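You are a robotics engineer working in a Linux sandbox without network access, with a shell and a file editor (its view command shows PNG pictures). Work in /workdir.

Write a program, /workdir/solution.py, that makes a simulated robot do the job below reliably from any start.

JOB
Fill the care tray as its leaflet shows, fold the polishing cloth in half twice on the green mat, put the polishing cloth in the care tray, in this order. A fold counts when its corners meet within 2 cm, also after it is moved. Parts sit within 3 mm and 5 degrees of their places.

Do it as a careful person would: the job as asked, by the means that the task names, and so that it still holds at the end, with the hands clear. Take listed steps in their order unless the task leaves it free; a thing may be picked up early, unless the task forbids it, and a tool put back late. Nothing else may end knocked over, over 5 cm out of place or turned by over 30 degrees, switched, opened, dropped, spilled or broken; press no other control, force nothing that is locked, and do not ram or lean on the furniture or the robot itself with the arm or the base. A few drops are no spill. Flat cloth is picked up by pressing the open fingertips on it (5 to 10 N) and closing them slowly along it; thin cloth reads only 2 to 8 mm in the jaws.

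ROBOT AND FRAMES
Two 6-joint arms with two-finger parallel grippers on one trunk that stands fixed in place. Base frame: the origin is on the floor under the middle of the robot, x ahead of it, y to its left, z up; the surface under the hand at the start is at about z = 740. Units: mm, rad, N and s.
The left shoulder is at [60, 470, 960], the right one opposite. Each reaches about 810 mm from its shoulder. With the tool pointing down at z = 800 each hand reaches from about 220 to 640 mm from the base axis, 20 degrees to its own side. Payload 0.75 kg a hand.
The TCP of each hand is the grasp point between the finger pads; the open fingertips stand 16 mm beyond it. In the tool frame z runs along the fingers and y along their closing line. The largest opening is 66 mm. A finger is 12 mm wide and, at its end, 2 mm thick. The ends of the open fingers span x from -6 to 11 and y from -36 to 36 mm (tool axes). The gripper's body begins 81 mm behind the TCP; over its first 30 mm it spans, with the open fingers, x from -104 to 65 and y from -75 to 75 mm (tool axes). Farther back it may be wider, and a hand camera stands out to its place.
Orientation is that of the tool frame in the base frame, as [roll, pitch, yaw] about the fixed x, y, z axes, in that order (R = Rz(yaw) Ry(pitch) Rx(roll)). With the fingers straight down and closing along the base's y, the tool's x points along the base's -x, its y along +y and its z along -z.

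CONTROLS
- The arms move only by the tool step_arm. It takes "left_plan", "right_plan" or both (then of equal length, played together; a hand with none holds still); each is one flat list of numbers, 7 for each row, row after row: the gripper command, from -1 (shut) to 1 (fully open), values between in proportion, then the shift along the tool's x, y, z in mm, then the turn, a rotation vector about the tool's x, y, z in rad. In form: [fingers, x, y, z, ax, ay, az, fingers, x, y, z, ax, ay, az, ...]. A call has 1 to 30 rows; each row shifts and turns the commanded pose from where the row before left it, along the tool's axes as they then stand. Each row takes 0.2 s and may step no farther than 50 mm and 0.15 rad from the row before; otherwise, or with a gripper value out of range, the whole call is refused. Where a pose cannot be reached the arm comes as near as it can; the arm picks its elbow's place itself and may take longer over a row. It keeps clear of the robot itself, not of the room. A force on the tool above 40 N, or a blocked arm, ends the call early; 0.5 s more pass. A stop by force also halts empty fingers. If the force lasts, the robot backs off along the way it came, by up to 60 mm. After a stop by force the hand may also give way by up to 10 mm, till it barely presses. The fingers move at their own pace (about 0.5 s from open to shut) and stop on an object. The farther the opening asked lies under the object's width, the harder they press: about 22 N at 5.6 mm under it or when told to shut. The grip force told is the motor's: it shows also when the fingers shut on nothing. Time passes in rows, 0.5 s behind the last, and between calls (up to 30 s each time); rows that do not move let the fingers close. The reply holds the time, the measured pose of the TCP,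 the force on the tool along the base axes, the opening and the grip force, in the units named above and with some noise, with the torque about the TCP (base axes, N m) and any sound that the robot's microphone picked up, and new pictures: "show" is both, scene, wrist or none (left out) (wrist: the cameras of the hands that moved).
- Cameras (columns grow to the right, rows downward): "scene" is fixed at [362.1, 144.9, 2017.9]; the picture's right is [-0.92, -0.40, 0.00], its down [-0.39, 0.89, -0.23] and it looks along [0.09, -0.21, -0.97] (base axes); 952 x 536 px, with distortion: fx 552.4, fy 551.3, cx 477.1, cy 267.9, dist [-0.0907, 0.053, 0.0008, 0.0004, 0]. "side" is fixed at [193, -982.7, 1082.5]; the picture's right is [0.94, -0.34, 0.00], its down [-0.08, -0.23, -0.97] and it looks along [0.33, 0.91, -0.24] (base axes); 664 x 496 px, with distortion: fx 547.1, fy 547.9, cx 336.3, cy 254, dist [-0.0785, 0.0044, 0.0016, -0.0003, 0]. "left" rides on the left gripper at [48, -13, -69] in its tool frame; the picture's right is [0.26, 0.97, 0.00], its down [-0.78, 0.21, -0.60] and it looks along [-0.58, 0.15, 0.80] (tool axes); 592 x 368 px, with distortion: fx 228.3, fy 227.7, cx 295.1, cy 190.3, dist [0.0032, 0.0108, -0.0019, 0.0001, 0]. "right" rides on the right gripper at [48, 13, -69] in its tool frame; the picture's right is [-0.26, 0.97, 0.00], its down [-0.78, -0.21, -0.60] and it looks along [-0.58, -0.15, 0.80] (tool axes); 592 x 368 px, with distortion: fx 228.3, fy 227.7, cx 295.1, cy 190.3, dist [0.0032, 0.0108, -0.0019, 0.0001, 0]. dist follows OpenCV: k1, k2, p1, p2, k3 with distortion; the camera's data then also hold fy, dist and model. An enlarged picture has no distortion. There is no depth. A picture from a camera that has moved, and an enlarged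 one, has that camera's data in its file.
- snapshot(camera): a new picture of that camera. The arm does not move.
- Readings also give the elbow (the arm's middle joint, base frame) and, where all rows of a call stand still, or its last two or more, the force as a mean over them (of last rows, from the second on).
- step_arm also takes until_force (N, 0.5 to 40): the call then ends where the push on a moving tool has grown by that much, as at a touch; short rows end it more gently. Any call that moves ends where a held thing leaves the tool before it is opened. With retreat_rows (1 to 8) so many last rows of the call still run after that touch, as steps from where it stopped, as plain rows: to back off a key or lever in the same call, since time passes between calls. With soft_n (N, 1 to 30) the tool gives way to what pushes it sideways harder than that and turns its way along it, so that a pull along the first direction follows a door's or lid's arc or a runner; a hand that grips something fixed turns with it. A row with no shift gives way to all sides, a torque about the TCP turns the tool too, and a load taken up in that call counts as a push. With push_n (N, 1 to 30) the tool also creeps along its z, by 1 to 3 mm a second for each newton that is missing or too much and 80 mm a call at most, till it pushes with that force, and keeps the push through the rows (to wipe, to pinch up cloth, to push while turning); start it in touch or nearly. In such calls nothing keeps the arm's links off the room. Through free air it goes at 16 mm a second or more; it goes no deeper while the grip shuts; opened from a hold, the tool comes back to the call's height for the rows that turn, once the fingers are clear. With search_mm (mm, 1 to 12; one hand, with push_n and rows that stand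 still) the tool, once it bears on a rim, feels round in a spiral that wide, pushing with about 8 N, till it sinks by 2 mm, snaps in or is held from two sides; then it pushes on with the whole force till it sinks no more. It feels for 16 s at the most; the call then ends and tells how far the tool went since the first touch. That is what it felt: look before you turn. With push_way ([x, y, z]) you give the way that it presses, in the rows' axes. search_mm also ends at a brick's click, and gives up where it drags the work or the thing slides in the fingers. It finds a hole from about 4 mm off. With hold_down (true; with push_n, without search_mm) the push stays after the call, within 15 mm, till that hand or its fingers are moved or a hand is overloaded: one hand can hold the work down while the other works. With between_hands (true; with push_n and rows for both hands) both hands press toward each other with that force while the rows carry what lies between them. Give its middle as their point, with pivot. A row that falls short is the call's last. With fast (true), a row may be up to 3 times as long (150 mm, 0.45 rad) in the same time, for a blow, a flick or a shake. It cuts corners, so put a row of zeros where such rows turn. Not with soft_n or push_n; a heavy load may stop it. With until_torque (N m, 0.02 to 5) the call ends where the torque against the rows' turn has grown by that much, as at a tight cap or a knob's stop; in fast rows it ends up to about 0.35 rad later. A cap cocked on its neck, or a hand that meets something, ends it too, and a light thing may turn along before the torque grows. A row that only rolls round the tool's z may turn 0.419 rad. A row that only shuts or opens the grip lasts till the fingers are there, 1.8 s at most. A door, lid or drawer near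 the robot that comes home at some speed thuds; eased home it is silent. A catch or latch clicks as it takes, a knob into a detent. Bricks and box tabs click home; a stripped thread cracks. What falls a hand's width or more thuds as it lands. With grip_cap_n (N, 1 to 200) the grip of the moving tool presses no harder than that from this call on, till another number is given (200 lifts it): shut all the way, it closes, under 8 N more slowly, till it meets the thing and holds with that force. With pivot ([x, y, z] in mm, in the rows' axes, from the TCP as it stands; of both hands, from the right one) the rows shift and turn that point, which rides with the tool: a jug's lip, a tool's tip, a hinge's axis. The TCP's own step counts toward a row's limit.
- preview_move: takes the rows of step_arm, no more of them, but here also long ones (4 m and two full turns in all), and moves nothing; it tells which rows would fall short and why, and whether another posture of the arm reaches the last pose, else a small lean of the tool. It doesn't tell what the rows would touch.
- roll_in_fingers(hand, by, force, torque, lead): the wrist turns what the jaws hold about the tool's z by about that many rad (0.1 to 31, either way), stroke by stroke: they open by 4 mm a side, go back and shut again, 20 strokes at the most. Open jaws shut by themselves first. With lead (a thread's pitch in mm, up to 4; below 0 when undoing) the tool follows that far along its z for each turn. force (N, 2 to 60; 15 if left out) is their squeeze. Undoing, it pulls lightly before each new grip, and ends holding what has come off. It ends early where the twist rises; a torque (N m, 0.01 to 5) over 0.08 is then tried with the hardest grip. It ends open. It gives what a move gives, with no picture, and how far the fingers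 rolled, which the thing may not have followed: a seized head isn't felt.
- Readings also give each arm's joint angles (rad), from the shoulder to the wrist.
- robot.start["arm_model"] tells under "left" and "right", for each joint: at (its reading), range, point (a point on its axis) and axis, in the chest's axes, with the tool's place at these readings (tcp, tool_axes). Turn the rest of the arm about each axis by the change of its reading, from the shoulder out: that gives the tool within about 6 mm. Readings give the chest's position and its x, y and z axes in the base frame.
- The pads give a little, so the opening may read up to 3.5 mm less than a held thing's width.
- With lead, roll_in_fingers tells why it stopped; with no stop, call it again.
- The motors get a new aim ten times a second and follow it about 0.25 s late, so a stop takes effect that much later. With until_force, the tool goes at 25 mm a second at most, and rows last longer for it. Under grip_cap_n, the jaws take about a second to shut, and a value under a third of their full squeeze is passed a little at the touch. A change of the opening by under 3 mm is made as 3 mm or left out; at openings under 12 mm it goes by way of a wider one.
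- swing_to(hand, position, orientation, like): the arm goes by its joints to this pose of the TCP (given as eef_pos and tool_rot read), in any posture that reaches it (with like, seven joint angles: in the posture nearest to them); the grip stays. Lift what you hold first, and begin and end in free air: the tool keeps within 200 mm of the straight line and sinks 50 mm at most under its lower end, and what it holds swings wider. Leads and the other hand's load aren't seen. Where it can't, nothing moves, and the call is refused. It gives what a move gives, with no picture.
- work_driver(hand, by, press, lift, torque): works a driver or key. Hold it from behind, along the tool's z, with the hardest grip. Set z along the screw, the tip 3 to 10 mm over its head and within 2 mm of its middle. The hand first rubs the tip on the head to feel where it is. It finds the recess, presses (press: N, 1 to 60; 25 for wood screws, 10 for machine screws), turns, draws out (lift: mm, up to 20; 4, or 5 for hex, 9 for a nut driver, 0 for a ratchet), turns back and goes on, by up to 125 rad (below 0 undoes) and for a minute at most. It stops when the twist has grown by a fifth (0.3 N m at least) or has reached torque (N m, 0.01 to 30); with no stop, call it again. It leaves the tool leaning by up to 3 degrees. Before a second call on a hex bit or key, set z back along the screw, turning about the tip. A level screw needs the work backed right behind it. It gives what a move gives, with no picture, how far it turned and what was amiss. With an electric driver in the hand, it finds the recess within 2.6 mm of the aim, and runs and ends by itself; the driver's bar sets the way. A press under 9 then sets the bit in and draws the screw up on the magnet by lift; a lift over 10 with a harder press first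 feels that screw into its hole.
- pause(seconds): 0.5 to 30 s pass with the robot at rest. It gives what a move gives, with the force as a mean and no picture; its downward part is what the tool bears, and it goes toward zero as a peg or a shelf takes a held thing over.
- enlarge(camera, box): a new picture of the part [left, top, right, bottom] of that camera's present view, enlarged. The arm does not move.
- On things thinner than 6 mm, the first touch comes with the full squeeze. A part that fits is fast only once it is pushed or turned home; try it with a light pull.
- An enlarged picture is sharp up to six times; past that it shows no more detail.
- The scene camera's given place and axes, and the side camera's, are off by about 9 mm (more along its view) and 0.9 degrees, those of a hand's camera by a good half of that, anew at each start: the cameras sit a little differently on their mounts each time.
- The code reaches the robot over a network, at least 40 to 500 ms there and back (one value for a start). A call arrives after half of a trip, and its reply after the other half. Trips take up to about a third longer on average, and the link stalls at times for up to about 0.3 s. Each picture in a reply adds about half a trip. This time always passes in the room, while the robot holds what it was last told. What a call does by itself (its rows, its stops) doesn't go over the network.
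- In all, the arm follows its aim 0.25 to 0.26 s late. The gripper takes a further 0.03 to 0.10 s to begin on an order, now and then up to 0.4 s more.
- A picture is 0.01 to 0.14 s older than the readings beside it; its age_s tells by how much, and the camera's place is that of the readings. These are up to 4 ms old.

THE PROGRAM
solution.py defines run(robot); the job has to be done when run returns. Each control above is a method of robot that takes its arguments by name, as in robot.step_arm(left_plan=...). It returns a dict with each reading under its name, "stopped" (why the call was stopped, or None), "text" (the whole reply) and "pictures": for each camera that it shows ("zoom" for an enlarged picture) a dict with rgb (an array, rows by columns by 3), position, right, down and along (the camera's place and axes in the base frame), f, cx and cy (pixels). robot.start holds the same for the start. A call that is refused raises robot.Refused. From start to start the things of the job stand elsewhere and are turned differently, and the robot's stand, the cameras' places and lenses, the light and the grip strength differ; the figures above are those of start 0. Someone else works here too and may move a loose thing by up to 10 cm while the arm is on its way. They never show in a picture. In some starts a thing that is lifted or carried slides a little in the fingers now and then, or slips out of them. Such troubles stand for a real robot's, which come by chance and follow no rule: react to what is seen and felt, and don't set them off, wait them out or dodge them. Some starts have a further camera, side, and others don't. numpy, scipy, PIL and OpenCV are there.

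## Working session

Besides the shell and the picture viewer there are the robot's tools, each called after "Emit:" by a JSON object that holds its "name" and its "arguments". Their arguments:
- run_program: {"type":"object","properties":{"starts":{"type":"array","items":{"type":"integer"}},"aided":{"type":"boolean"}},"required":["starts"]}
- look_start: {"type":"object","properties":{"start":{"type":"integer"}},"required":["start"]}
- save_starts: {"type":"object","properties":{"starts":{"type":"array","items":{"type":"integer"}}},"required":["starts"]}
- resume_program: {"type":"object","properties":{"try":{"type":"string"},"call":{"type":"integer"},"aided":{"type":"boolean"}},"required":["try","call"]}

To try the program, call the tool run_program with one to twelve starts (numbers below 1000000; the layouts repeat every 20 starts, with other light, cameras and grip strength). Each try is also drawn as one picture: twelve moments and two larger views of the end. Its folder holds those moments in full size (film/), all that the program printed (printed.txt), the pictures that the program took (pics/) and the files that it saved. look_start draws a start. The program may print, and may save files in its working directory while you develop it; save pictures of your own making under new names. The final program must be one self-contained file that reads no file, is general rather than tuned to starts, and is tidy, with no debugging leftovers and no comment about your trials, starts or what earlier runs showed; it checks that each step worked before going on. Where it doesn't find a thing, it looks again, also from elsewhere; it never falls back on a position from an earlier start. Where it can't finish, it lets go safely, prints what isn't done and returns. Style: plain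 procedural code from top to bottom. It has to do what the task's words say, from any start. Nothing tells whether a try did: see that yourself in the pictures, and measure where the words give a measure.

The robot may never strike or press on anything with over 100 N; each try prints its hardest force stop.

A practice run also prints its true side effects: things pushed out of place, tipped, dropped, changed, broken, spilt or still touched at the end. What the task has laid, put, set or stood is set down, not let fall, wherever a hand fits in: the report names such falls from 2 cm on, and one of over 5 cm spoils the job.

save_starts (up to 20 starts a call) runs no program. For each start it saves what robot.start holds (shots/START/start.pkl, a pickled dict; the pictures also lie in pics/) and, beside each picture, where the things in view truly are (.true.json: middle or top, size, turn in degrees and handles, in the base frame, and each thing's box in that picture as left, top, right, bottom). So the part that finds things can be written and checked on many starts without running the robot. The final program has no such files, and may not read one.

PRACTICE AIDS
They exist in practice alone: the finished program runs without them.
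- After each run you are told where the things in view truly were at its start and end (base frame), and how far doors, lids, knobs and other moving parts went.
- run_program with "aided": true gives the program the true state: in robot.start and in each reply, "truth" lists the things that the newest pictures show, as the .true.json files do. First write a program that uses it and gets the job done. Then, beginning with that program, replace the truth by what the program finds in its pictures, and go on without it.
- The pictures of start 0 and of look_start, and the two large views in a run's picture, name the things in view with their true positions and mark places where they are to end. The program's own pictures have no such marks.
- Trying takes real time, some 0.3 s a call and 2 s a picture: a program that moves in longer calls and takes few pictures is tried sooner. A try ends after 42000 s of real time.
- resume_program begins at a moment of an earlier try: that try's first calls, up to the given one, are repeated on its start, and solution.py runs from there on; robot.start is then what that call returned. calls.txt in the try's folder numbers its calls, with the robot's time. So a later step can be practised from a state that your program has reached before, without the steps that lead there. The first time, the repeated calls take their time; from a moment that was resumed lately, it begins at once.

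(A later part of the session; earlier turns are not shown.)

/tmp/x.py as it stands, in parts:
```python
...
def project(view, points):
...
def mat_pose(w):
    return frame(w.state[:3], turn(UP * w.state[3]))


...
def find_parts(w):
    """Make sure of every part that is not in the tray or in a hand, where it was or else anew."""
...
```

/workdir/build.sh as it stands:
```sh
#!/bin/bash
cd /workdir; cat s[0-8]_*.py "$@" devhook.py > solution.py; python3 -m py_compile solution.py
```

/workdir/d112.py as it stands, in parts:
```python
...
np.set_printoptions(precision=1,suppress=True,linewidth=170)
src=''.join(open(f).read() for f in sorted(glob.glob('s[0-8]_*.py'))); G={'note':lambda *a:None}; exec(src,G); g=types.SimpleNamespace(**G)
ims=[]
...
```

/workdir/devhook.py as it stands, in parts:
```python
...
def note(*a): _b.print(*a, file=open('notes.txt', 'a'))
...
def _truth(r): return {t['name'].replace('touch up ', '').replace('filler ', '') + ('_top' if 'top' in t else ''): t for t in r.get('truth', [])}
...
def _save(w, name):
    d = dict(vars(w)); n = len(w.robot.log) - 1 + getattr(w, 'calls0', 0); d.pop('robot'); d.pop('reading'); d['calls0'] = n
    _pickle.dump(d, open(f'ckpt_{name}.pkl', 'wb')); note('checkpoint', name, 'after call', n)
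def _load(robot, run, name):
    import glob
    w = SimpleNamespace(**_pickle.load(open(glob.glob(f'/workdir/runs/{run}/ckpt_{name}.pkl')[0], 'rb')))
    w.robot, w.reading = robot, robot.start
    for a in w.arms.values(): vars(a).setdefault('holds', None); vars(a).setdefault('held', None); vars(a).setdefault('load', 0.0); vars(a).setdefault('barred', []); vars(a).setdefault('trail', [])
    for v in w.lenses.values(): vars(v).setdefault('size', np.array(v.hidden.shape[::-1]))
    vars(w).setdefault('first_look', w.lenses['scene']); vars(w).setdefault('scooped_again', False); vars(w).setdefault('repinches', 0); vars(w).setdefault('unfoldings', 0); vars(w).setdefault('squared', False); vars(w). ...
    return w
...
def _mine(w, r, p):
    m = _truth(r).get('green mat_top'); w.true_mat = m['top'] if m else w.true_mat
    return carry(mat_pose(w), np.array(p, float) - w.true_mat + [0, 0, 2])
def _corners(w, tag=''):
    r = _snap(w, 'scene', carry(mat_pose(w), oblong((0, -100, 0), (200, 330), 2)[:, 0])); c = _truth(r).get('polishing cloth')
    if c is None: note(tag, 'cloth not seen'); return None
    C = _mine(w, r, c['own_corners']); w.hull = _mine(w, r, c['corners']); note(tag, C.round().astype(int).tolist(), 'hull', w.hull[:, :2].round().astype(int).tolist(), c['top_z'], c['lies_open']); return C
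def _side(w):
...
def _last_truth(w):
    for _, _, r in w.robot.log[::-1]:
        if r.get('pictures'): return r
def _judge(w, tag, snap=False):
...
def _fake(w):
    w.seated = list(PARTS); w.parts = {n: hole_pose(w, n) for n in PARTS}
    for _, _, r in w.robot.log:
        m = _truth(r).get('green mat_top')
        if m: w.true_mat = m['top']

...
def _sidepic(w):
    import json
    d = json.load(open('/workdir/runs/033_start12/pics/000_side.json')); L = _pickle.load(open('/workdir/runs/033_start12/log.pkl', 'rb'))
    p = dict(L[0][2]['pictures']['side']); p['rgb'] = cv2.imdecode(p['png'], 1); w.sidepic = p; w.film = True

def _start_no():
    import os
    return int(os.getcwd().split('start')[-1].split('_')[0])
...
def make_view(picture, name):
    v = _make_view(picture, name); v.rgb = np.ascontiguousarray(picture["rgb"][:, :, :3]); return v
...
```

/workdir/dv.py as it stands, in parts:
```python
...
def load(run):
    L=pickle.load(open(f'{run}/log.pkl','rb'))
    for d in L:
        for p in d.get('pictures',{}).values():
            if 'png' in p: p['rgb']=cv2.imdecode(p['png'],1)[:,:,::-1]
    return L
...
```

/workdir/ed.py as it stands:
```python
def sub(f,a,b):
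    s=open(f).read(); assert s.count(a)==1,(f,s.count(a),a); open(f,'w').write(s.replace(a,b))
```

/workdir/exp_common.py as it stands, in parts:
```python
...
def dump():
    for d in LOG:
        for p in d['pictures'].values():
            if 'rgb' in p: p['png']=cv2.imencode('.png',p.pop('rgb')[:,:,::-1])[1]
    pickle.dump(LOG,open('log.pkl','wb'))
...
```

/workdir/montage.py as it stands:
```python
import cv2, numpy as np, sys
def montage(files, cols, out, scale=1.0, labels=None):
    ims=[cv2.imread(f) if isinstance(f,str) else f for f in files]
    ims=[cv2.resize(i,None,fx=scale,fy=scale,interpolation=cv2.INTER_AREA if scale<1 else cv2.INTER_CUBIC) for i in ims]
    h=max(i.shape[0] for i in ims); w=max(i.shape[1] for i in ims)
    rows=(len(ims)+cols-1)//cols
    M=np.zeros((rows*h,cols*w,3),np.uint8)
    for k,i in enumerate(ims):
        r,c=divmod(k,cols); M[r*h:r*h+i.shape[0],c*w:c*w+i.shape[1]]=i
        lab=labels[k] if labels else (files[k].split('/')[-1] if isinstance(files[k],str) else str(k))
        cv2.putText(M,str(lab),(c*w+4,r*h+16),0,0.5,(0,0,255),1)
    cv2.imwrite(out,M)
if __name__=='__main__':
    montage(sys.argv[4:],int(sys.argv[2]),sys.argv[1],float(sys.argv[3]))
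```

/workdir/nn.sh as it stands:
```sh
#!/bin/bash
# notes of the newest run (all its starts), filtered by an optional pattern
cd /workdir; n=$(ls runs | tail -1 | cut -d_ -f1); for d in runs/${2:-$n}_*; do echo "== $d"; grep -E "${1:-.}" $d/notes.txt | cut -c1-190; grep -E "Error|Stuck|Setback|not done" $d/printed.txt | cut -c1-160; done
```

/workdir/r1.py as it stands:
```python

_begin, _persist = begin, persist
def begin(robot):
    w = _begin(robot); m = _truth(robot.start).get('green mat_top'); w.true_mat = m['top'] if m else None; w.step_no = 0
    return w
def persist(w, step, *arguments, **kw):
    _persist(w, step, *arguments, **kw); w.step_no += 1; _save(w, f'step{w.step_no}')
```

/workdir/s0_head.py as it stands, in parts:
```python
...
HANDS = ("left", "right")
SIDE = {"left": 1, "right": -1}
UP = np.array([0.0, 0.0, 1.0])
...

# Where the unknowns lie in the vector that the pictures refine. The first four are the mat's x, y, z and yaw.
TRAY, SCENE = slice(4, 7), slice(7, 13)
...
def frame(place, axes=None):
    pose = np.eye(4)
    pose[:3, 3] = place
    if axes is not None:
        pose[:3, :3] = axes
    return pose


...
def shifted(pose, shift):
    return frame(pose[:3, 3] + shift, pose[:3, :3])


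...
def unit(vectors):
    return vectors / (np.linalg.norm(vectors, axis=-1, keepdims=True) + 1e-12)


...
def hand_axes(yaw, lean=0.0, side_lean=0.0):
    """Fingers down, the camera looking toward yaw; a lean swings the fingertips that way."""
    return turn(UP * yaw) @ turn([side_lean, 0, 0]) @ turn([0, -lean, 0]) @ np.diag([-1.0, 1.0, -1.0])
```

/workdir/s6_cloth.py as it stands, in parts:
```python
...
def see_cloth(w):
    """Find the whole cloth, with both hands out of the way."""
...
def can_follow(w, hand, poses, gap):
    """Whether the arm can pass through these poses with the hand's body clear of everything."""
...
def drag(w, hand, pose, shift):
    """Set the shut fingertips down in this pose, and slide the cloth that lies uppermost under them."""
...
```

Emit:
{"name": "run_program", "arguments": {"starts": [622,623,624,625], "aided": true}}

```text
start 622: the program ran to its end; ended at 296 s after 117 calls; force stops 0; side effects: none; picture: runs/130_start622/film.png
truly, at the start (base frame, mm): polish tin middle [659.0, 257.0, 758.0], turned -84.0 degrees; oil bottle middle [431.0, 317.0, 784.0], turned -110.0 degrees; wax brush middle [576.0, 201.0, 781.0], turned 81.0 degrees; beech touch up pen middle [500.0, 220.0, 792.0], turned -90.0 degrees; white touch up pen middle [500.0, 300.0, 792.0], turned -90.0 degrees; beech filler stick middle [585.0, 294.0, 770.0], turned -67.0 degrees; white filler stick middle [360.0, 213.0, 770.0], turned 85.0 degrees; polishing cloth middle [479.0, -26.0, 745.0], its own corners [[321.0, 93.0, 743.0], [353.0, -183.0, 743.0], [636.0, -136.0, 743.0], [608.0, 118.0, 743.0]], 94% lying open; green mat top [470.0, -15.0, 742.0], turned -90.0 degrees; care tray top [526.0, -320.0, 744.0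], turned -90.0 degrees; care tray middle [470.0, -320.0, 755.0], turned -90.0 degrees; care kit leaflet middle [800.0, -23.0, 873.0], turned -86.0 degrees
truly, at the end (base frame, mm): polish tin middle [659.0, 257.0, 758.0], turned -84.0 degrees; oil bottle middle [431.0, 317.0, 784.0], turned -110.0 degrees; wax brush middle [576.0, 201.0, 781.0], turned 81.0 degrees; beech touch up pen middle [500.0, 220.0, 792.0], turned -90.0 degrees; white touch up pen middle [500.0, 300.0, 792.0], turned -90.0 degrees; beech filler stick middle [585.0, 294.0, 770.0], turned -67.0 degrees; white filler stick middle [360.0, 213.0, 770.0], turned 85.0 degrees; polishing cloth middle [380.0, 5.0, 744.0], its own corners [[452.0, 146.0, 743.0], [447.0, -143.0, 744.0], [447.0, -135.0, 745.0], [439.0, 154.0, 744.0]], 51% lying open; green mat top [470.0, -15.0, 742.0], turned -90.0 degrees; care tray top [526.0, -320.0, 744.0], turned -90.0 degrees; riser side middle [365.0, -630.0, 780.0], turned 90.0 degrees; riser divider middle [435.0, -630.0, 780.0], turned 90.0 degrees; riser side middle [505.0, -630.0, 780.0], turned 90.0 degrees; small drawer box middle [570.0, 580.0, 762.0], turned -90.0 degrees; care tray middle [470.0, -320.0, 755.0], turned -90.0 degrees
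Trying again: the cloth was not pinched in its middle.
cpu 15.1

start 623: the program ran to its end; ended at 558 s after 199 calls; force stops 0; side effects: none; picture: runs/130_start623/film.png
truly, at the start (base frame, mm): polish tin middle [368.0, 330.0, 758.0], turned -145.0 degrees; oil bottle middle [591.0, 291.0, 784.0], turned 178.0 degrees; wax brush middle [396.0, 414.0, 781.0], turned 82.0 degrees; beech touch up pen middle [500.0, 270.0, 792.0], turned -90.0 degrees; white touch up pen middle [500.0, 350.0, 792.0], turned -90.0 degrees; beech filler stick middle [425.0, 257.0, 770.0], turned -60.0 degrees; white filler stick middle [314.0, 255.0, 770.0], turned 44.0 degrees; polishing cloth middle [479.0, 44.0, 744.0], its own corners [[339.0, 185.0, 743.0], [331.0, -93.0, 743.0], [618.0, -87.0, 743.0], [627.0, 168.0, 743.0]], 94% lying open; green mat top [470.0, 35.0, 742.0], turned -90.0 degrees; care tray top [526.0, -270.0, 744.0], turned -90.0 degrees; care tray middle [470.0, -270.0, 755.0], turned -90.0 degrees
truly, at the end (base frame, mm): polish tin middle [368.0, 330.0, 758.0], turned -145.0 degrees; oil bottle middle [591.0, 291.0, 784.0], turned 178.0 degrees; wax brush middle [396.0, 414.0, 781.0], turned 82.0 degrees; beech touch up pen middle [500.0, 270.0, 792.0], turned -90.0 degrees; white touch up pen middle [500.0, 350.0, 792.0], turned -90.0 degrees; beech filler stick middle [425.0, 257.0, 770.0], turned -60.0 degrees; white filler stick middle [314.0, 255.0, 770.0], turned 44.0 degrees; polishing cloth middle [381.0, 59.0, 744.0], its own corners [[452.0, 212.0, 743.0], [468.0, -70.0, 744.0], [417.0, -102.0, 743.0], [453.0, 185.0, 745.0]], 55% lying open; green mat top [470.0, 35.0, 742.0], turned -90.0 degrees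; care tray top [526.0, -270.0, 744.0], turned -90.0 degrees; riser side middle [365.0, -580.0, 780.0], turned 90.0 degrees; riser divider middle [435.0, -580.0, 780.0], turned 90.0 degrees; riser side middle [505.0, -580.0, 780.0], turned 90.0 degrees; small drawer box middle [570.0, 630.0, 762.0], turned -90.0 degrees; care tray middle [470.0, -270.0, 755.0], turned -90.0 degrees
Trying again: the cloth was not pinched in its middle.
Trying again: the cloth was not pinched in its middle.
Trying again: the cloth was not pinched in its middle.
cpu 20.1

start 624: the program ran to its end; ended at 393 s after 145 calls; force stops 0; side effects: none; picture: runs/130_start624/film.png
truly, at the start (base frame, mm): polish tin middle [411.0, 280.0, 758.0], turned -16.0 degrees; oil bottle middle [305.0, 204.0, 784.0], turned 141.0 degrees; wax brush middle [626.0, 303.0, 781.0], turned -102.0 degrees; beech touch up pen middle [500.0, 220.0, 792.0], turned -90.0 degrees; white touch up pen middle [500.0, 300.0, 792.0], turned -90.0 degrees; beech filler stick middle [534.0, 290.0, 770.0], turned -53.0 degrees; white filler stick middle [345.0, 358.0, 770.0], turned 68.0 degrees; polishing cloth middle [478.0, -18.0, 744.0], its own corners [[334.0, 118.0, 743.0], [335.0, -160.0, 743.0], [621.0, -145.0, 743.0], [622.0, 111.0, 743.0]], 94% lying open; green mat top [470.0, -15.0, 742.0], turned -90.0 degrees; care tray top [526.0, -320.0, 744.0], turned -90.0 degrees; care tray middle [470.0, -320.0, 755.0], turned -90.0 degrees; small drawer box middle [570.0, 580.0, 762.0], turned -90.0 degrees
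truly, at the end (base frame, mm): polish tin middle [411.0, 280.0, 758.0], turned -16.0 degrees; oil bottle middle [305.0, 204.0, 784.0], turned 141.0 degrees; wax brush middle [626.0, 303.0, 781.0], turned -102.0 degrees; beech touch up pen middle [500.0, 220.0, 792.0], turned -90.0 degrees; white touch up pen middle [500.0, 300.0, 792.0], turned -90.0 degrees; beech filler stick middle [534.0, 290.0, 770.0], turned -53.0 degrees; white filler stick middle [345.0, 358.0, 770.0], turned 68.0 degrees; polishing cloth middle [382.0, -40.0, 744.0], its own corners [[450.0, 111.0, 743.0], [456.0, -175.0, 743.0], [437.0, -193.0, 743.0], [449.0, 96.0, 745.0]], 52% lying open; green mat top [470.0, -15.0, 742.0], turned -90.0 degrees; care tray top [526.0, -320.0, 744.0], turned -90.0 degrees; riser side middle [365.0, -630.0, 780.0], turned 90.0 degrees; riser divider middle [435.0, -630.0, 780.0], turned 90.0 degrees; riser side middle [505.0, -630.0, 780.0], turned 90.0 degrees; small drawer box middle [570.0, 580.0, 762.0], turned -90.0 degrees; care tray middle [470.0, -320.0, 755.0], turned -90.0 degrees
Trying again: the cloth was not pinched in its middle.
Trying again: the cloth was not pinched in its middle.
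cpu 21.5

start 625: the program ran to its end; ended at 171 s after 79 calls; force stops 0; side effects: none; picture: runs/130_start625/film.png
truly, at the start (base frame, mm): polish tin middle [612.0, 318.0, 758.0], turned -7.0 degrees; oil bottle middle [294.0, 393.0, 784.0], turned -30.0 degrees; wax brush middle [376.0, 254.0, 781.0], turned -67.0 degrees; beech touch up pen middle [450.0, 220.0, 792.0], turned -90.0 degrees; white touch up pen middle [450.0, 300.0, 792.0], turned -90.0 degrees; beech filler stick middle [528.0, 281.0, 770.0], turned -44.0 degrees; white filler stick middle [427.0, 367.0, 770.0], turned -178.0 degrees; polishing cloth middle [425.0, -5.0, 744.0], its own corners [[283.0, 133.0, 743.0], [280.0, -144.0, 743.0], [566.0, -134.0, 743.0], [571.0, 121.0, 743.0]], 93% lying open; green mat top [420.0, -15.0, 742.0], turned -90.0 degrees; care tray top [476.0, -320.0, 744.0], turned -90.0 degrees; care tray middle [420.0, -320.0, 755.0], turned -90.0 degrees
truly, at the end (base frame, mm): polish tin middle [612.0, 318.0, 758.0], turned -7.0 degrees; oil bottle middle [294.0, 393.0, 784.0], turned -30.0 degrees; wax brush middle [376.0, 254.0, 781.0], turned -67.0 degrees; beech touch up pen middle [450.0, 220.0, 792.0], turned -90.0 degrees; white touch up pen middle [450.0, 300.0, 792.0], turned -90.0 degrees; beech filler stick middle [528.0, 281.0, 770.0], turned -44.0 degrees; white filler stick middle [427.0, 367.0, 770.0], turned -178.0 degrees; polishing cloth middle [376.0, 0.0, 744.0], its own corners [[444.0, 144.0, 743.0], [441.0, -142.0, 743.0], [440.0, -145.0, 744.0], [446.0, 141.0, 744.0]], 51% lying open; green mat top [420.0, -15.0, 742.0], turned -90.0 degrees; care tray top [476.0, -320.0, 744.0], turned -90.0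 degrees; riser side middle [315.0, -630.0, 780.0], turned 90.0 degrees; riser divider middle [385.0, -630.0, 780.0], turned 90.0 degrees; riser side middle [455.0, -630.0, 780.0], turned 90.0 degrees; small drawer box middle [520.0, 580.0, 762.0], turned -90.0 degrees; care tray middle [420.0, -320.0, 755.0], turned -90.0 degrees; riser back middle [615.0, -710.0, 780.0], turned -90.0 degrees
cpu 13.3
```

```bash
cd /workdir; ./nn.sh "CYCLE|skews|FOLD1|HANG|FAKE|SETBACK|drawn|FORCED|hang |land |hanging" 130 | cut -c1-120
```

```text
== runs/130_start622
CYCLE 0 sides [288. 287.] [278. 256.] top 767.0 middle [ 10. -12.   3.]
FORCED offset left -8.5
   land left [ 1.1 -2.2]
   land left [ 0.5 -1.6]
   land right [-0.7 -1.5]
   skews [14.   0.3] lengths [251. 251.]
   drawn [-42.  -6.] [-34.4   1.1   0.2] z 2.9
   drawn [-42.  -6.] [-40.9  -3.7   0.3] z 2.9
   drawn [-42.  -6.] [-36.2  -8.5   0.1] z 3.9
   drawn [-42.  -6.] [-39.1  -7.8   0. ] z 3.9
SETBACK the cloth was not pinched in its middle 87
CYCLE 1 sides [263. 275.] [286. 289.] top 758.0 middle [-20. -14.   3.]
   land left [-2.5 -1.3]
FORCED offset right -8.5
   land right [-0.6 -0.9]
   skews [-5.1  0.2] lengths [245. 256.]
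   hang 247.8 [2.2, 32.4, 2.0, 27.9]
   hanging [[3, 164, 35], [-6, -123, 26], [9, -115, 27], [25, 170, 54]]
   HANG near, far [128, 109, 133, 132]
FOLD1 gaps 15 8 [13, -8, -1] [0, -8, -1] top 760.0
== runs/130_start623
CYCLE 0 sides [289. 287.] [278. 255.] top 767.0 middle [9. 8. 3.]
   land left [-0.1 -0.3]
FORCED offset right -8.5
   land right [-3.  -0.9]
   skews [-0.7 10.8] lengths [251. 250.]
   drawn [-42.   1.] [-39.3   5.7  -0. ] z 3.4
   drawn [-42.   1.] [-41.6   4.   -0. ] z 3.4
   drawn [-42.   1.] [-31.3  -4.2  -0.2] z 4.0
   drawn [-42.   1.] [-41.2  -0.   -0.5] z 4.0
SETBACK the cloth was not pinched in its middle 84
CYCLE 1 sides [284. 267.] [282. 289.] top 757.0 middle [-24.   8.   3.]
FAKE
FORCED offset left 8.5
   land left [-0.7 -2. ]
   land right [-1.9 -1.8]
   land right [2.9 2.3]
   land right [-1.7 -1.1]
   skews [-8.5 -4.1] lengths [229. 251.]
   drawn [-42.   3.] [-37.6   5.2  -0.4] z 3.7
   drawn [-42.   3.] [-41.3   4.1  -0.5] z 3.7
   drawn [-42.   3.] [-32.1  -1.   -0.3] z 3.8
   drawn [-42.   3.] [-40.5   1.5  -0.3] z 3.8
SETBACK the cloth was not pinched in its middle 127
CYCLE 2 sides [282. 261.] [279. 289.] top 764.0 middle [-50.  13.   2.]
   land left [-0.2  0.2]
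   land right [-2.  -3.7]
   land right [1.8 3.7]
   land right [-1.3 -0.6]
   skews [  2. -10.] lengths [253. 241.]
   drawn [-42.   5.] [-38.6   7.3   0.2] z 3.4
   drawn [-42.   5.] [-38.8   7.1   0.1] z 3.4
   drawn [-42.   5.] [-41.3   5.2  -0.1] z 3.4
   drawn [-42.   5.] [-34.    1.3  -0.4] z 3.7
   drawn [-42.   5.] [-42.    4.3  -0.6] z 3.7
SETBACK the cloth was not pinched in its middle 167
CYCLE 3 sides [285. 232.] [289. 289.] top 770.0 middle [-80.  15.   2.]
   land left [ 0.9 -2.4]
   land left [0.3 1.8]
   land right [-0.2 -0.8]
   skews [  1.6 -13.9] lengths [258. 217.]
   hang 246.0 [2.0, 29.4, 2.3, 27.6]
   hanging [[5, 173, 25], [7, -109, 11], [9, -140, 60], [11, 145, 27]]
   HANG near, far [133, 131, 146, 97]
FOLD1 gaps 27 60 [-1, 27, -2] [51, 32, 1] top 757.0
== runs/130_start624
CYCLE 0 sides [288. 286.] [278. 256.] top 767.0 middle [ 8. -4.  3.]
FORCED offset left 8.5
   land left [ 0.4 -1.7]
   land right [ 0.1 -0.2]
   skews [-11.2  -0.2] lengths [228. 251.]
   drawn [-42.  -1.] [-33.1   2.3   0.3] z 3.5
   drawn [-42.  -1.] [-40.9   0.5   0. ] z 3.5
   drawn [-42.  -1.] [-34.3  -3.5  -1.3] z 5.0
   drawn [-42.  -1.] [-41.   -1.9  -1.2] z 5.0
SETBACK the cloth was not pinched in its middle 83
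CYCLE 1 sides [282. 259.] [283. 288.] top 762.0 middle [-19.  -2.   3.]
   land left [-0.9  0.9]
FORCED offset right 8.5
   land right [-0.6 -0.7]
   skews [ -4.  -15.8] lengths [244. 252.]
   drawn [-42.   1.] [-33.7   3.    0.3] z 3.7
   drawn [-42.   1.] [-41.1   1.8   0.2] z 3.7
   drawn [-42.   1.] [-33.7  -0.7  -0.2] z 3.9
   drawn [-42.   1.] [-40.9  -0.1  -0. ] z 3.9
SETBACK the cloth was not pinched in its middle 116
CYCLE 2 sides [285. 259.] [279. 289.] top 763.0 middle [-49.   4.   2.]
   land left [ 0.5 -1.1]
   land right [1.4 1.7]
   skews [ 0.4 -6.2] lengths [252. 234.]
   hang 243.6 [2.1, 16.5, 2.4, 25.3]
   hanging [[2, 129, 30], [-4, -152, 25], [9, -169, 42], [8, 116, 32]]
   HANG near, far [132, 130, 130, 113]
FOLD1 gaps 15 26 [1, 15, -2] [19, 18, 0] top 756.0
== runs/130_start625
CYCLE 0 sides [288. 286.] [277. 255.] top 767.0 middle [5. 9. 3.]
   land left [0.1 1.3]
FORCED offset right 8.5
   land right [-0.5  0.5]
   skews [-1.8 -0.1] lengths [253. 255.]
   hang 235.9 [1.9, 33.0, 1.9, 29.2]
   hanging [[46, 160, 32], [55, -120, 30], [57, -125, 35], [55, 159, 33]]
   HANG near, far [133, 132, 129, 124]
FOLD1 gaps 4 3 [-2, 3, -1] [1, 3, -1] top 766.0
```

```bash
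cd /workdir; cat > d113.py <<'EOF'
import sys,pickle,glob,re,numpy as np,types,cv2
from montage import montage
src=''.join(open(f).read() for f in sorted(glob.glob('s[0-8]_*.py'))); G={'note':lambda *a:None}; exec(src,G); g=types.SimpleNamespace(**G)
ims=[];lab=[]
for a in sys.argv[2:]:
    d,k=a.split(':'); d='runs/'+d.replace('_','_start')
    try: L=pickle.load(open(d+'/log.pkl','rb'))
    except Exception as e: print(d,e); continue
    ks=[i for i,(n,kw,r) in enumerate(L) if n=='enlarge' and kw['camera']=='scene' and any(t['name']=='polishing cloth' and 0.4<t['lies_open']<0.62 and t['top_z']<790 for t in r.get('truth',[]))]
    for i in ([ks[int(x)] for x in k.split(',')]):
        r=L[i][2]; p=dict(r['pictures']['zoom']); p['rgb']=cv2.imdecode(p['png'],1)[:,:,::-1]; v=g.make_view(p,'scene'); v.pose=v.told
        c=[t for t in r['truth'] if t['name']=='polishing cloth'][0]; C=np.array(c['own_corners']); m=C.mean(0)
        xs,ys=np.meshgrid(np.arange(50,-190,-.55),np.arange(190,-190,-.55),indexing='ij'); P=np.stack([m[0]+xs,m[1]+ys,0*xs+745],-1)
        px=g.project(v,P.reshape(-1,3)).reshape(*xs.shape,2).astype(np.float32)
        im=cv2.remap(np.ascontiguousarray(p['rgb'][:,:,::-1]),px[...,0],px[...,1],cv2.INTER_LINEAR).astype(np.float32)
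        y=im.mean(-1); im=np.clip(im+3*(y-cv2.GaussianBlur(y,(0,0),25))[...,None]*(im[...,2:]>im[...,:1]+50),0,255).astype(np.uint8)
        ims.append(im); lab.append(f"{d[5:8]}_{d[-3:]} L{(C[0]-C[3]).astype(int).tolist()} R{(C[1]-C[2]).astype(int).tolist()} top {c['top_z']:.0f}")
montage(ims,int(sys.argv[1]),'v/a.png',labels=lab)
EOF
python3 d113.py 3 121_541:0 121_547:0 128_623:0 130_622:0 130_624:0 130_625:0
```

```text
runs/121_start541 [Errno 2] No such file or directory: 'runs/121_start541/log.pkl'
runs/121_start547 [Errno 2] No such file or directory: 'runs/121_start547/log.pkl'
runs/128_start623 [Errno 2] No such file or directory: 'runs/128_start623/log.pkl'
```

View /workdir/v/a.png

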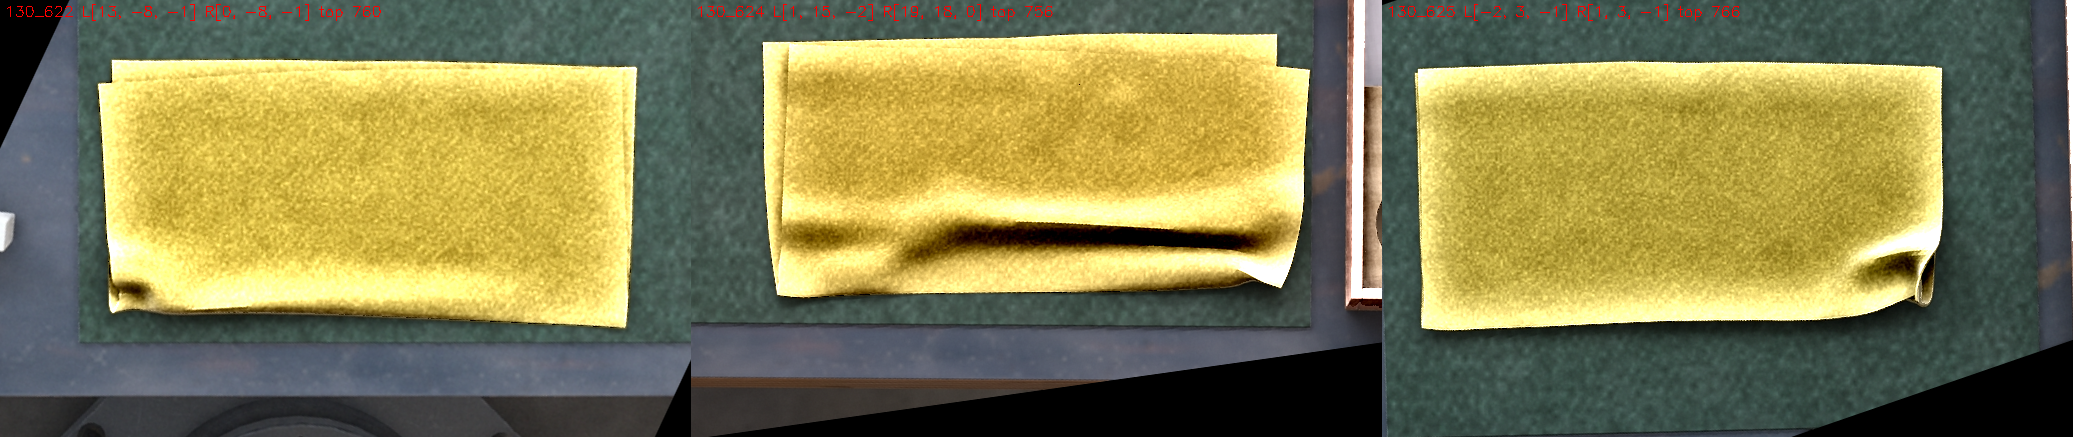

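```bash
cd /workdir && cat > p11.py <<'EOF'

REPINCHES = 0
_pinch = pinch
def pinch(w, hand, pose):
    k = _start_no() % 4
    if hand == HANDS[k % 2]:
        pose = shifted(pose, mat_pose(w)[:3, 0] * (12, -10)[k // 2]); note('FORCED offset', hand, (12, -10)[k // 2])
    _pinch(w, hand, pose)
def even_out(w):
    k = _start_no() % 4; hand = HANDS[k % 2]; a, b = ((0, 3), (1, 2))[k % 2]
    for n in range(3):
        corners, points = see_cloth(w); _judge(w, 'FOLD1'); r = _last_truth(w); C = _mine(w, r, _truth(r)['polishing cloth']['own_corners'])
        miss = (C[a] - C[b]) * [1, 1, 0]
        if np.linalg.norm(miss) < 7: break
        far = unit(corners[b] - corners[a]); inward = np.cross(far, UP) * SIDE[hand]
        depth = 62 if miss @ far < 0 else 80
        spot = corners[a] + far * depth + inward * 28 - UP * 1.6
        shift = far * (miss @ far) * 0.9 + inward * (miss @ inward) * depth / 144
        for lean in np.radians(np.arange(0, 43, 6)):
            pose = frame(spot, hand_axes(0, lean))
            if can_follow(w, hand, [pose, shifted(pose, shift), shifted(pose, UP * 30)], 0): break
        note('EVEN', hand, shift.round(), 'lean', np.degrees(lean).round()); drag(w, hand, pose, shift)
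    else: see_cloth(w); _judge(w, 'FOLD1')
def run(robot):
    w = begin(robot); persist(w, survey)
    find_parts(w); w.step_no = 8
    for step in [(change_cloth, fold_first, "flat", "folded once"), (even_out,), (change_cloth, fold_second, "folded once", "folded twice")]:
        try: persist(w, *step)
        except Stuck as e:
            if 'reach' not in str(e): raise
            note('FAKE'); _fake(w); persist(w, *step)
EOF
python3 - <<'EOF'
from ed import sub
sub('devhook.py',"""    _pickle.dump(d, open(f'ckpt_{name}.pkl', 'wb')); note('checkpoint', name, 'after call', n)""","""    import gzip; _pickle.dump(d, gzip.open(f'ckpt_{name}.pkl', 'wb', 1)); note('checkpoint', name, 'after call', n)""")
sub('devhook.py',"""    w = SimpleNamespace(**_pickle.load(open(glob.glob(f'/workdir/runs/{run}/ckpt_{name}.pkl')[0], 'rb')))""","""    import gzip; f = glob.glob(f'/workdir/runs/{run}/ckpt_{name}.pkl')[0]
    w = SimpleNamespace(**_pickle.load((gzip.open if open(f, 'rb').read(2) == b'\\x1f\\x8b' else open)(f, 'rb')))""")
EOF
./build.sh r1.py p11.py
```

```text
(no output)
```

Emit:
{"name": "run_program", "arguments": {"starts": [622,623,624,625], "aided": true}}

```text
start 622: the program ran to its end; ended at 320 s after 145 calls; force stops 1, the hardest at 47 N; side effects: none; picture: runs/131_start622/film.png
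truly, at the start (base frame, mm): polish tin middle [659.0, 257.0, 758.0], turned -84.0 degrees; oil bottle middle [431.0, 317.0, 784.0], turned -110.0 degrees; wax brush middle [576.0, 201.0, 781.0], turned 81.0 degrees; beech touch up pen middle [500.0, 220.0, 792.0], turned -90.0 degrees; white touch up pen middle [500.0, 300.0, 792.0], turned -90.0 degrees; beech filler stick middle [585.0, 294.0, 770.0], turned -67.0 degrees; white filler stick middle [360.0, 213.0, 770.0], turned 85.0 degrees; polishing cloth middle [479.0, -26.0, 745.0], its own corners [[321.0, 93.0, 743.0], [353.0, -183.0, 743.0], [636.0, -136.0, 743.0], [608.0, 118.0, 743.0]], 94% lying open; green mat top [470.0, -15.0, 742.0], turned -90.0 degrees; care tray top [526.0, -320.0, 744.0], turned -90.0 degrees; care tray middle [470.0, -320.0, 755.0], turned -90.0 degrees; care kit leaflet middle [800.0, -23.0, 873.0], turned -86.0 degrees
truly, at the end (base frame, mm): polish tin middle [659.0, 257.0, 758.0], turned -84.0 degrees; oil bottle middle [431.0, 317.0, 784.0], turned -110.0 degrees; wax brush middle [576.0, 201.0, 781.0], turned 81.0 degrees; beech touch up pen middle [500.0, 220.0, 792.0], turned -90.0 degrees; white touch up pen middle [500.0, 300.0, 792.0], turned -90.0 degrees; beech filler stick middle [585.0, 294.0, 770.0], turned -67.0 degrees; white filler stick middle [360.0, 213.0, 770.0], turned 85.0 degrees; polishing cloth middle [369.0, -43.0, 748.0], its own corners [[420.0, -92.0, 757.0], [446.0, -109.0, 744.0], [454.0, -96.0, 745.0], [440.0, -110.0, 748.0]], 26% lying open; green mat top [470.0, -15.0, 742.0], turned -90.0 degrees; care tray top [526.0, -320.0, 744.0], turned -90.0 degrees; riser side middle [365.0, -630.0, 780.0], turned 90.0 degrees; riser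 divider middle [435.0, -630.0, 780.0], turned 90.0 degrees; riser side middle [505.0, -630.0, 780.0], turned 90.0 degrees; care tray middle [470.0, -320.0, 755.0], turned -90.0 degrees; small drawer box middle [570.0, 580.0, 762.0], turned -90.0 degrees
Trying again: the left hand may hold only the upper layer.
cpu 18.1

start 623: the program ran to its end; ended at 317 s after 123 calls; force stops 0; side effects: none; picture: runs/131_start623/film.png
truly, at the start (base frame, mm): polish tin middle [368.0, 330.0, 758.0], turned -145.0 degrees; oil bottle middle [591.0, 291.0, 784.0], turned 178.0 degrees; wax brush middle [396.0, 414.0, 781.0], turned 82.0 degrees; beech touch up pen middle [500.0, 270.0, 792.0], turned -90.0 degrees; white touch up pen middle [500.0, 350.0, 792.0], turned -90.0 degrees; beech filler stick middle [425.0, 257.0, 770.0], turned -60.0 degrees; white filler stick middle [314.0, 255.0, 770.0], turned 44.0 degrees; polishing cloth middle [479.0, 44.0, 744.0], its own corners [[339.0, 185.0, 743.0], [331.0, -93.0, 743.0], [618.0, -87.0, 743.0], [627.0, 168.0, 743.0]], 94% lying open; green mat top [470.0, 35.0, 742.0], turned -90.0 degrees; care tray top [526.0, -270.0, 744.0], turned -90.0 degrees; care tray middle [470.0, -270.0, 755.0], turned -90.0 degrees
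truly, at the end (base frame, mm): polish tin middle [368.0, 330.0, 758.0], turned -145.0 degrees; oil bottle middle [591.0, 291.0, 784.0], turned 178.0 degrees; wax brush middle [396.0, 414.0, 781.0], turned 82.0 degrees; beech touch up pen middle [500.0, 270.0, 792.0], turned -90.0 degrees; white touch up pen middle [500.0, 350.0, 792.0], turned -90.0 degrees; beech filler stick middle [425.0, 257.0, 770.0], turned -60.0 degrees; white filler stick middle [314.0, 255.0, 770.0], turned 44.0 degrees; polishing cloth middle [355.0, -28.0, 746.0], its own corners [[411.0, -102.0, 754.0], [411.0, -104.0, 743.0], [412.0, -106.0, 745.0], [412.0, -108.0, 749.0]], 27% lying open; green mat top [470.0, 35.0, 742.0], turned -90.0 degrees; care tray top [526.0, -270.0, 744.0], turned -90.0 degrees; riser side middle [365.0, -580.0, 780.0], turned 90.0 degrees; riser divider middle [435.0, -580.0, 780.0], turned 90.0 degrees; riser side middle [505.0, -580.0, 780.0], turned 90.0 degrees; small drawer box middle [570.0, 630.0, 762.0], turned -90.0 degrees; care tray middle [470.0, -270.0, 755.0], turned -90.0 degrees
cpu 16.4

start 624: the program ran to its end; ended at 286 s after 115 calls; force stops 0; side effects: none; picture: runs/131_start624/film.png
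truly, at the start (base frame, mm): polish tin middle [411.0, 280.0, 758.0], turned -16.0 degrees; oil bottle middle [305.0, 204.0, 784.0], turned 141.0 degrees; wax brush middle [626.0, 303.0, 781.0], turned -102.0 degrees; beech touch up pen middle [500.0, 220.0, 792.0], turned -90.0 degrees; white touch up pen middle [500.0, 300.0, 792.0], turned -90.0 degrees; beech filler stick middle [534.0, 290.0, 770.0], turned -53.0 degrees; white filler stick middle [345.0, 358.0, 770.0], turned 68.0 degrees; polishing cloth middle [478.0, -18.0, 744.0], its own corners [[334.0, 118.0, 743.0], [335.0, -160.0, 743.0], [621.0, -145.0, 743.0], [622.0, 111.0, 743.0]], 94% lying open; green mat top [470.0, -15.0, 742.0], turned -90.0 degrees; care tray top [526.0, -320.0, 744.0], turned -90.0 degrees; care tray middle [470.0, -320.0, 755.0], turned -90.0 degrees; small drawer box middle [570.0, 580.0, 762.0], turned -90.0 degrees
truly, at the end (base frame, mm): polish tin middle [411.0, 280.0, 758.0], turned -16.0 degrees; oil bottle middle [305.0, 204.0, 784.0], turned 141.0 degrees; wax brush middle [626.0, 303.0, 781.0], turned -102.0 degrees; beech touch up pen middle [500.0, 220.0, 792.0], turned -90.0 degrees; white touch up pen middle [500.0, 300.0, 792.0], turned -90.0 degrees; beech filler stick middle [534.0, 290.0, 770.0], turned -53.0 degrees; white filler stick middle [345.0, 358.0, 770.0], turned 68.0 degrees; polishing cloth middle [388.0, -49.0, 746.0], its own corners [[446.0, -117.0, 754.0], [454.0, -125.0, 744.0], [452.0, -119.0, 745.0], [444.0, -124.0, 755.0]], 27% lying open; green mat top [470.0, -15.0, 742.0], turned -90.0 degrees; care tray top [526.0, -320.0, 744.0], turned -90.0 degrees; riser side middle [365.0, -630.0, 780.0], turned 90.0 degrees; riser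 divider middle [435.0, -630.0, 780.0], turned 90.0 degrees; riser side middle [505.0, -630.0, 780.0], turned 90.0 degrees; small drawer box middle [570.0, 580.0, 762.0], turned -90.0 degrees; care tray middle [470.0, -320.0, 755.0], turned -90.0 degrees
cpu 18.2

start 625: the program ran to its end; ended at 293 s after 142 calls; force stops 0; side effects: none; picture: runs/131_start625/film.png
truly, at the start (base frame, mm): polish tin middle [612.0, 318.0, 758.0], turned -7.0 degrees; oil bottle middle [294.0, 393.0, 784.0], turned -30.0 degrees; wax brush middle [376.0, 254.0, 781.0], turned -67.0 degrees; beech touch up pen middle [450.0, 220.0, 792.0], turned -90.0 degrees; white touch up pen middle [450.0, 300.0, 792.0], turned -90.0 degrees; beech filler stick middle [528.0, 281.0, 770.0], turned -44.0 degrees; white filler stick middle [427.0, 367.0, 770.0], turned -178.0 degrees; polishing cloth middle [425.0, -5.0, 744.0], its own corners [[283.0, 133.0, 743.0], [280.0, -144.0, 743.0], [566.0, -134.0, 743.0], [571.0, 121.0, 743.0]], 93% lying open; green mat top [420.0, -15.0, 742.0], turned -90.0 degrees; care tray top [476.0, -320.0, 744.0], turned -90.0 degrees; care tray middle [420.0, -320.0, 755.0], turned -90.0 degrees
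truly, at the end (base frame, mm): polish tin middle [612.0, 318.0, 758.0], turned -7.0 degrees; oil bottle middle [294.0, 393.0, 784.0], turned -30.0 degrees; wax brush middle [376.0, 254.0, 781.0], turned -67.0 degrees; beech touch up pen middle [450.0, 220.0, 792.0], turned -90.0 degrees; white touch up pen middle [450.0, 300.0, 792.0], turned -90.0 degrees; beech filler stick middle [528.0, 281.0, 770.0], turned -44.0 degrees; white filler stick middle [427.0, 367.0, 770.0], turned -178.0 degrees; polishing cloth middle [373.0, -39.0, 746.0], its own corners [[441.0, -101.0, 754.0], [442.0, -108.0, 743.0], [442.0, -109.0, 745.0], [442.0, -105.0, 748.0]], 26% lying open; green mat top [420.0, -15.0, 742.0], turned -90.0 degrees; care tray top [476.0, -320.0, 744.0], turned -90.0 degrees; riser side middle [315.0, -630.0, 780.0], turned 90.0 degrees; riser divider middle [385.0, -630.0, 780.0], turned 90.0 degrees; riser side middle [455.0, -630.0, 780.0], turned 90.0 degrees; small drawer box middle [520.0, 580.0, 762.0], turned -90.0 degrees; care tray middle [420.0, -320.0, 755.0], turned -90.0 degrees; riser back middle [615.0, -710.0, 780.0], turned -90.0 degrees
Trying again: the left hand may hold only the upper layer.
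cpu 17.7
```

```bash
cd /workdir && ./nn.sh "skews|FOLD|HANG|FAKE|SETBACK|drawn|FORCED|EVEN|   cloth|lifted|!!" 131 | grep -v "left the tool" | cut -c1-130; python3 d113.py 4 131_622:0,2 131_623:0,2 131_624:0,2 131_625:0,2 && python3 -c "
import cv2; a=cv2.imread('v/a.png'); cv2.imwrite('v/a.png',cv2.resize(a,None,fx=.65,fy=.65,interpolation=cv2.INTER_AREA))"
```

```text
== runs/131_start622
   cloth [[-149, 109], [-117, -167], [165, -121], [137, 134]] area 775
FORCED offset left -10
   cloth [[-132, 118], [-101, -168], [147, -138], [119, 144]] area 617
   skews [13.6 -0. ] lengths [252. 250.]
   HANG near, far [113, 145, 133, 131]
   cloth [[-165, 165], [-165, -124], [-25, -131], [-7, 155]] area 446
FOLD1 gaps 36 17 [-33, 15, 0] [1, 17, 0] top 756.0
   cloth [[-165, 165], [-165, -124], [-25, -131], [-7, 155]] area 445
FOLD1 gaps 36 17 [-33, 15, 0] [1, 17, 0] top 756.0
EVEN left [-30.   7.  -0.] lean 0.0
   drawn [-30.   7.] [-27.9  11.6   0.4] z 2.2
   cloth [[-186, 168], [-157, -122], [-19, -106], [-43, 181]] area 421
FOLD1 gaps 15 4 [-15, -1, 0] [-3, 2, -2] top 757.0
EVEN left [-13.  -1.  -0.] lean 0.0
   drawn [-13.  -1.] [-8.3  2.2  0.2] z 2.2
   drawn [-13.  -1.] [-11.3   1.2   0.2] z 2.2
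   cloth [[-203, 164], [-157, -121], [-18, -97], [-66, 188]] area 421
FOLD1 gaps 6 5 [-5, -3, 0] [-4, -2, -2] top 757.0
   cloth [[-203, 164], [-157, -121], [-18, -97], [-66, 188]] area 421
   lifted 2.4 32
SETBACK the left hand may hold only the upper layer 120
   cloth [[-201, 168], [-155, -118], [-18, -90], [-72, 193]] area 415
   !! 134 stopped in row 2 (left hand): the force on the tool passed its limit at 47 N (the readings are from after the 
   lifted 3.1 33
   cloth [[-182, 25], [-154, -112], [-16, -80], [-41, 48]] area 210
FOLD2 worst 36 from FR: NR [-8, -13, -1] NL [-34, 4, 12] FL [-14, -14, 3] top 778.0
== runs/131_start623
   cloth [[-129, 151], [-138, -126], [147, -123], [158, 132]] area 773
FORCED offset right -10
   cloth [[-112, 159], [-119, -128], [131, -135], [138, 147]] area 621
   skews [ 0.4 13.8] lengths [249. 249.]
   HANG near, far [133, 128, 120, 148]
   cloth [[-163, 163], [-158, -122], [-1, -112], [-20, 175]] area 441
FOLD1 gaps 16 33 [-2, -16, 0] [-29, -15, 0] top 756.0
   cloth [[-163, 163], [-158, -122], [-1, -112], [-20, 175]] area 440
FOLD1 gaps 16 33 [-2, -16, 0] [-29, -15, 0] top 756.0
EVEN right [-27.  -7.   0.] lean 0.0
   drawn [-27.  -7.] [-19.1  -8.7  -0.5] z 2.0
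   drawn [-27.  -7.] [-23.4  -9.3  -0.6] z 2.0
   cloth [[-158, 163], [-179, -122], [-37, -135], [-14, 152]] area 420
FOLD1 gaps 6 15 [-4, -4, -1] [-15, -2, 0] top 757.0
EVEN right [-13.  -0.   0.] lean 0.0
   drawn [-13.  -0.] [-5.4 -1.4  0.1] z 1.4
   drawn [-13.  -0.] [-12.3  -1.7  -0. ] z 1.4
   cloth [[-159, 163], [-198, -119], [-60, -142], [-15, 144]] area 419
FOLD1 gaps 5 3 [-4, 2, -1] [0, 2, -2] top 754.0
   cloth [[-159, 163], [-198, -119], [-60, -142], [-15, 144]] area 419
   lifted 4.1 33
   cloth [[-177, 20], [-198, -119], [-58, -142], [-35, -2]] area 208
FOLD2 worst 11 from FR: NR [-1, 2, -2] NL [-1, 4, 9] FL [0, -2, 4] top 761.0
== runs/131_start624
   cloth [[-138, 130], [-135, -145], [151, -129], [151, 126]] area 773
FORCED offset left 12
   cloth [[-124, 140], [-117, -148], [131, -145], [120, 120]] area 589
   skews [-19.7   0.5] lengths [243. 249.]
   HANG near, far [144, 119, 134, 131]
   cloth [[-148, 125], [-161, -160], [-18, -167], [-7, 119]] area 418
FOLD1 gaps 44 15 [41, -15, 0] [2, -15, -1] top 759.0
   cloth [[-149, 125], [-161, -160], [-18, -167], [-7, 119]] area 418
FOLD1 gaps 44 15 [41, -15, 0] [2, -15, -1] top 759.0
EVEN left [37. -9.  0.] lean 0.0
   drawn [37. -9.] [ 38.6 -13.1  -0.6] z 3.8
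   cloth [[-139, 128], [-162, -157], [-20, -168], [0, 116]] area 415
FOLD1 gaps 4 6 [3, -3, -1] [2, -6, -1] top 751.0
   cloth [[-139, 127], [-162, -157], [-20, -168], [0, 116]] area 415
   lifted 4.2 33
   cloth [[-153, 20], [-160, -103], [-18, -113], [-9, 20]] area 186
FOLD1 gaps 3 6 [2, 0, -2] [2, -6, -1] top 778.0
   cloth [[-152, 40], [-160, -100], [-18, -111], [-8, 31]] area 210
FOLD2 worst 15 from FR: NR [2, -6, -1] NL [-6, 2, 9] FL [-8, -5, 10] top 760.0
== runs/131_start625
   cloth [[-138, 146], [-142, -129], [145, -120], [151, 134]] area 772
FORCED offset right 12
   cloth [[-126, 151], [-108, -136], [132, -102], [126, 146]] area 568
   skews [-2.6 -1.8] lengths [252. 240.]
   HANG near, far [134, 133, 130, 116]
   cloth [[-116, 159], [-107, -124], [17, -130], [23, 164]] area 417
FOLD1 gaps 7 13 [-1, 7, -2] [7, 11, -2] top 756.0
   cloth [[-116, 159], [-107, -124], [17, -130], [23, 164]] area 417
FOLD1 gaps 7 13 [-1, 7, -2] [7, 11, -2] top 756.0
EVEN right [6. 6. 0.] lean 0.0
   drawn [6. 6.] [ 6.3  7.1 -0.1] z 3.4
   cloth [[-116, 160], [-107, -122], [25, -122], [23, 164]] area 413
FOLD1 gaps 7 3 [-1, 7, -2] [-1, 2, -2] top 755.0
   cloth [[-116, 160], [-107, -123], [25, -123], [23, 164]] area 413
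   lifted 3.3 33
SETBACK the left hand may hold only the upper layer 110
   cloth [[-114, 161], [-109, -122], [25, -122], [15, 168]] area 410
   lifted 2.6 33
   cloth [[-124, 32], [-114, -100], [23, -96], [20, 31]] area 188
FOLD1 gaps 18 2 [-6, 6, -16] [0, 1, -2] top 793.0
   cloth [[-124, 42], [-115, -98], [23, -94], [20, 49]] area 210
FOLD2 worst 13 from FR: NR [0, 1, -2] NL [-1, 8, 9] FL [0, 4, 3] top 761.0
```

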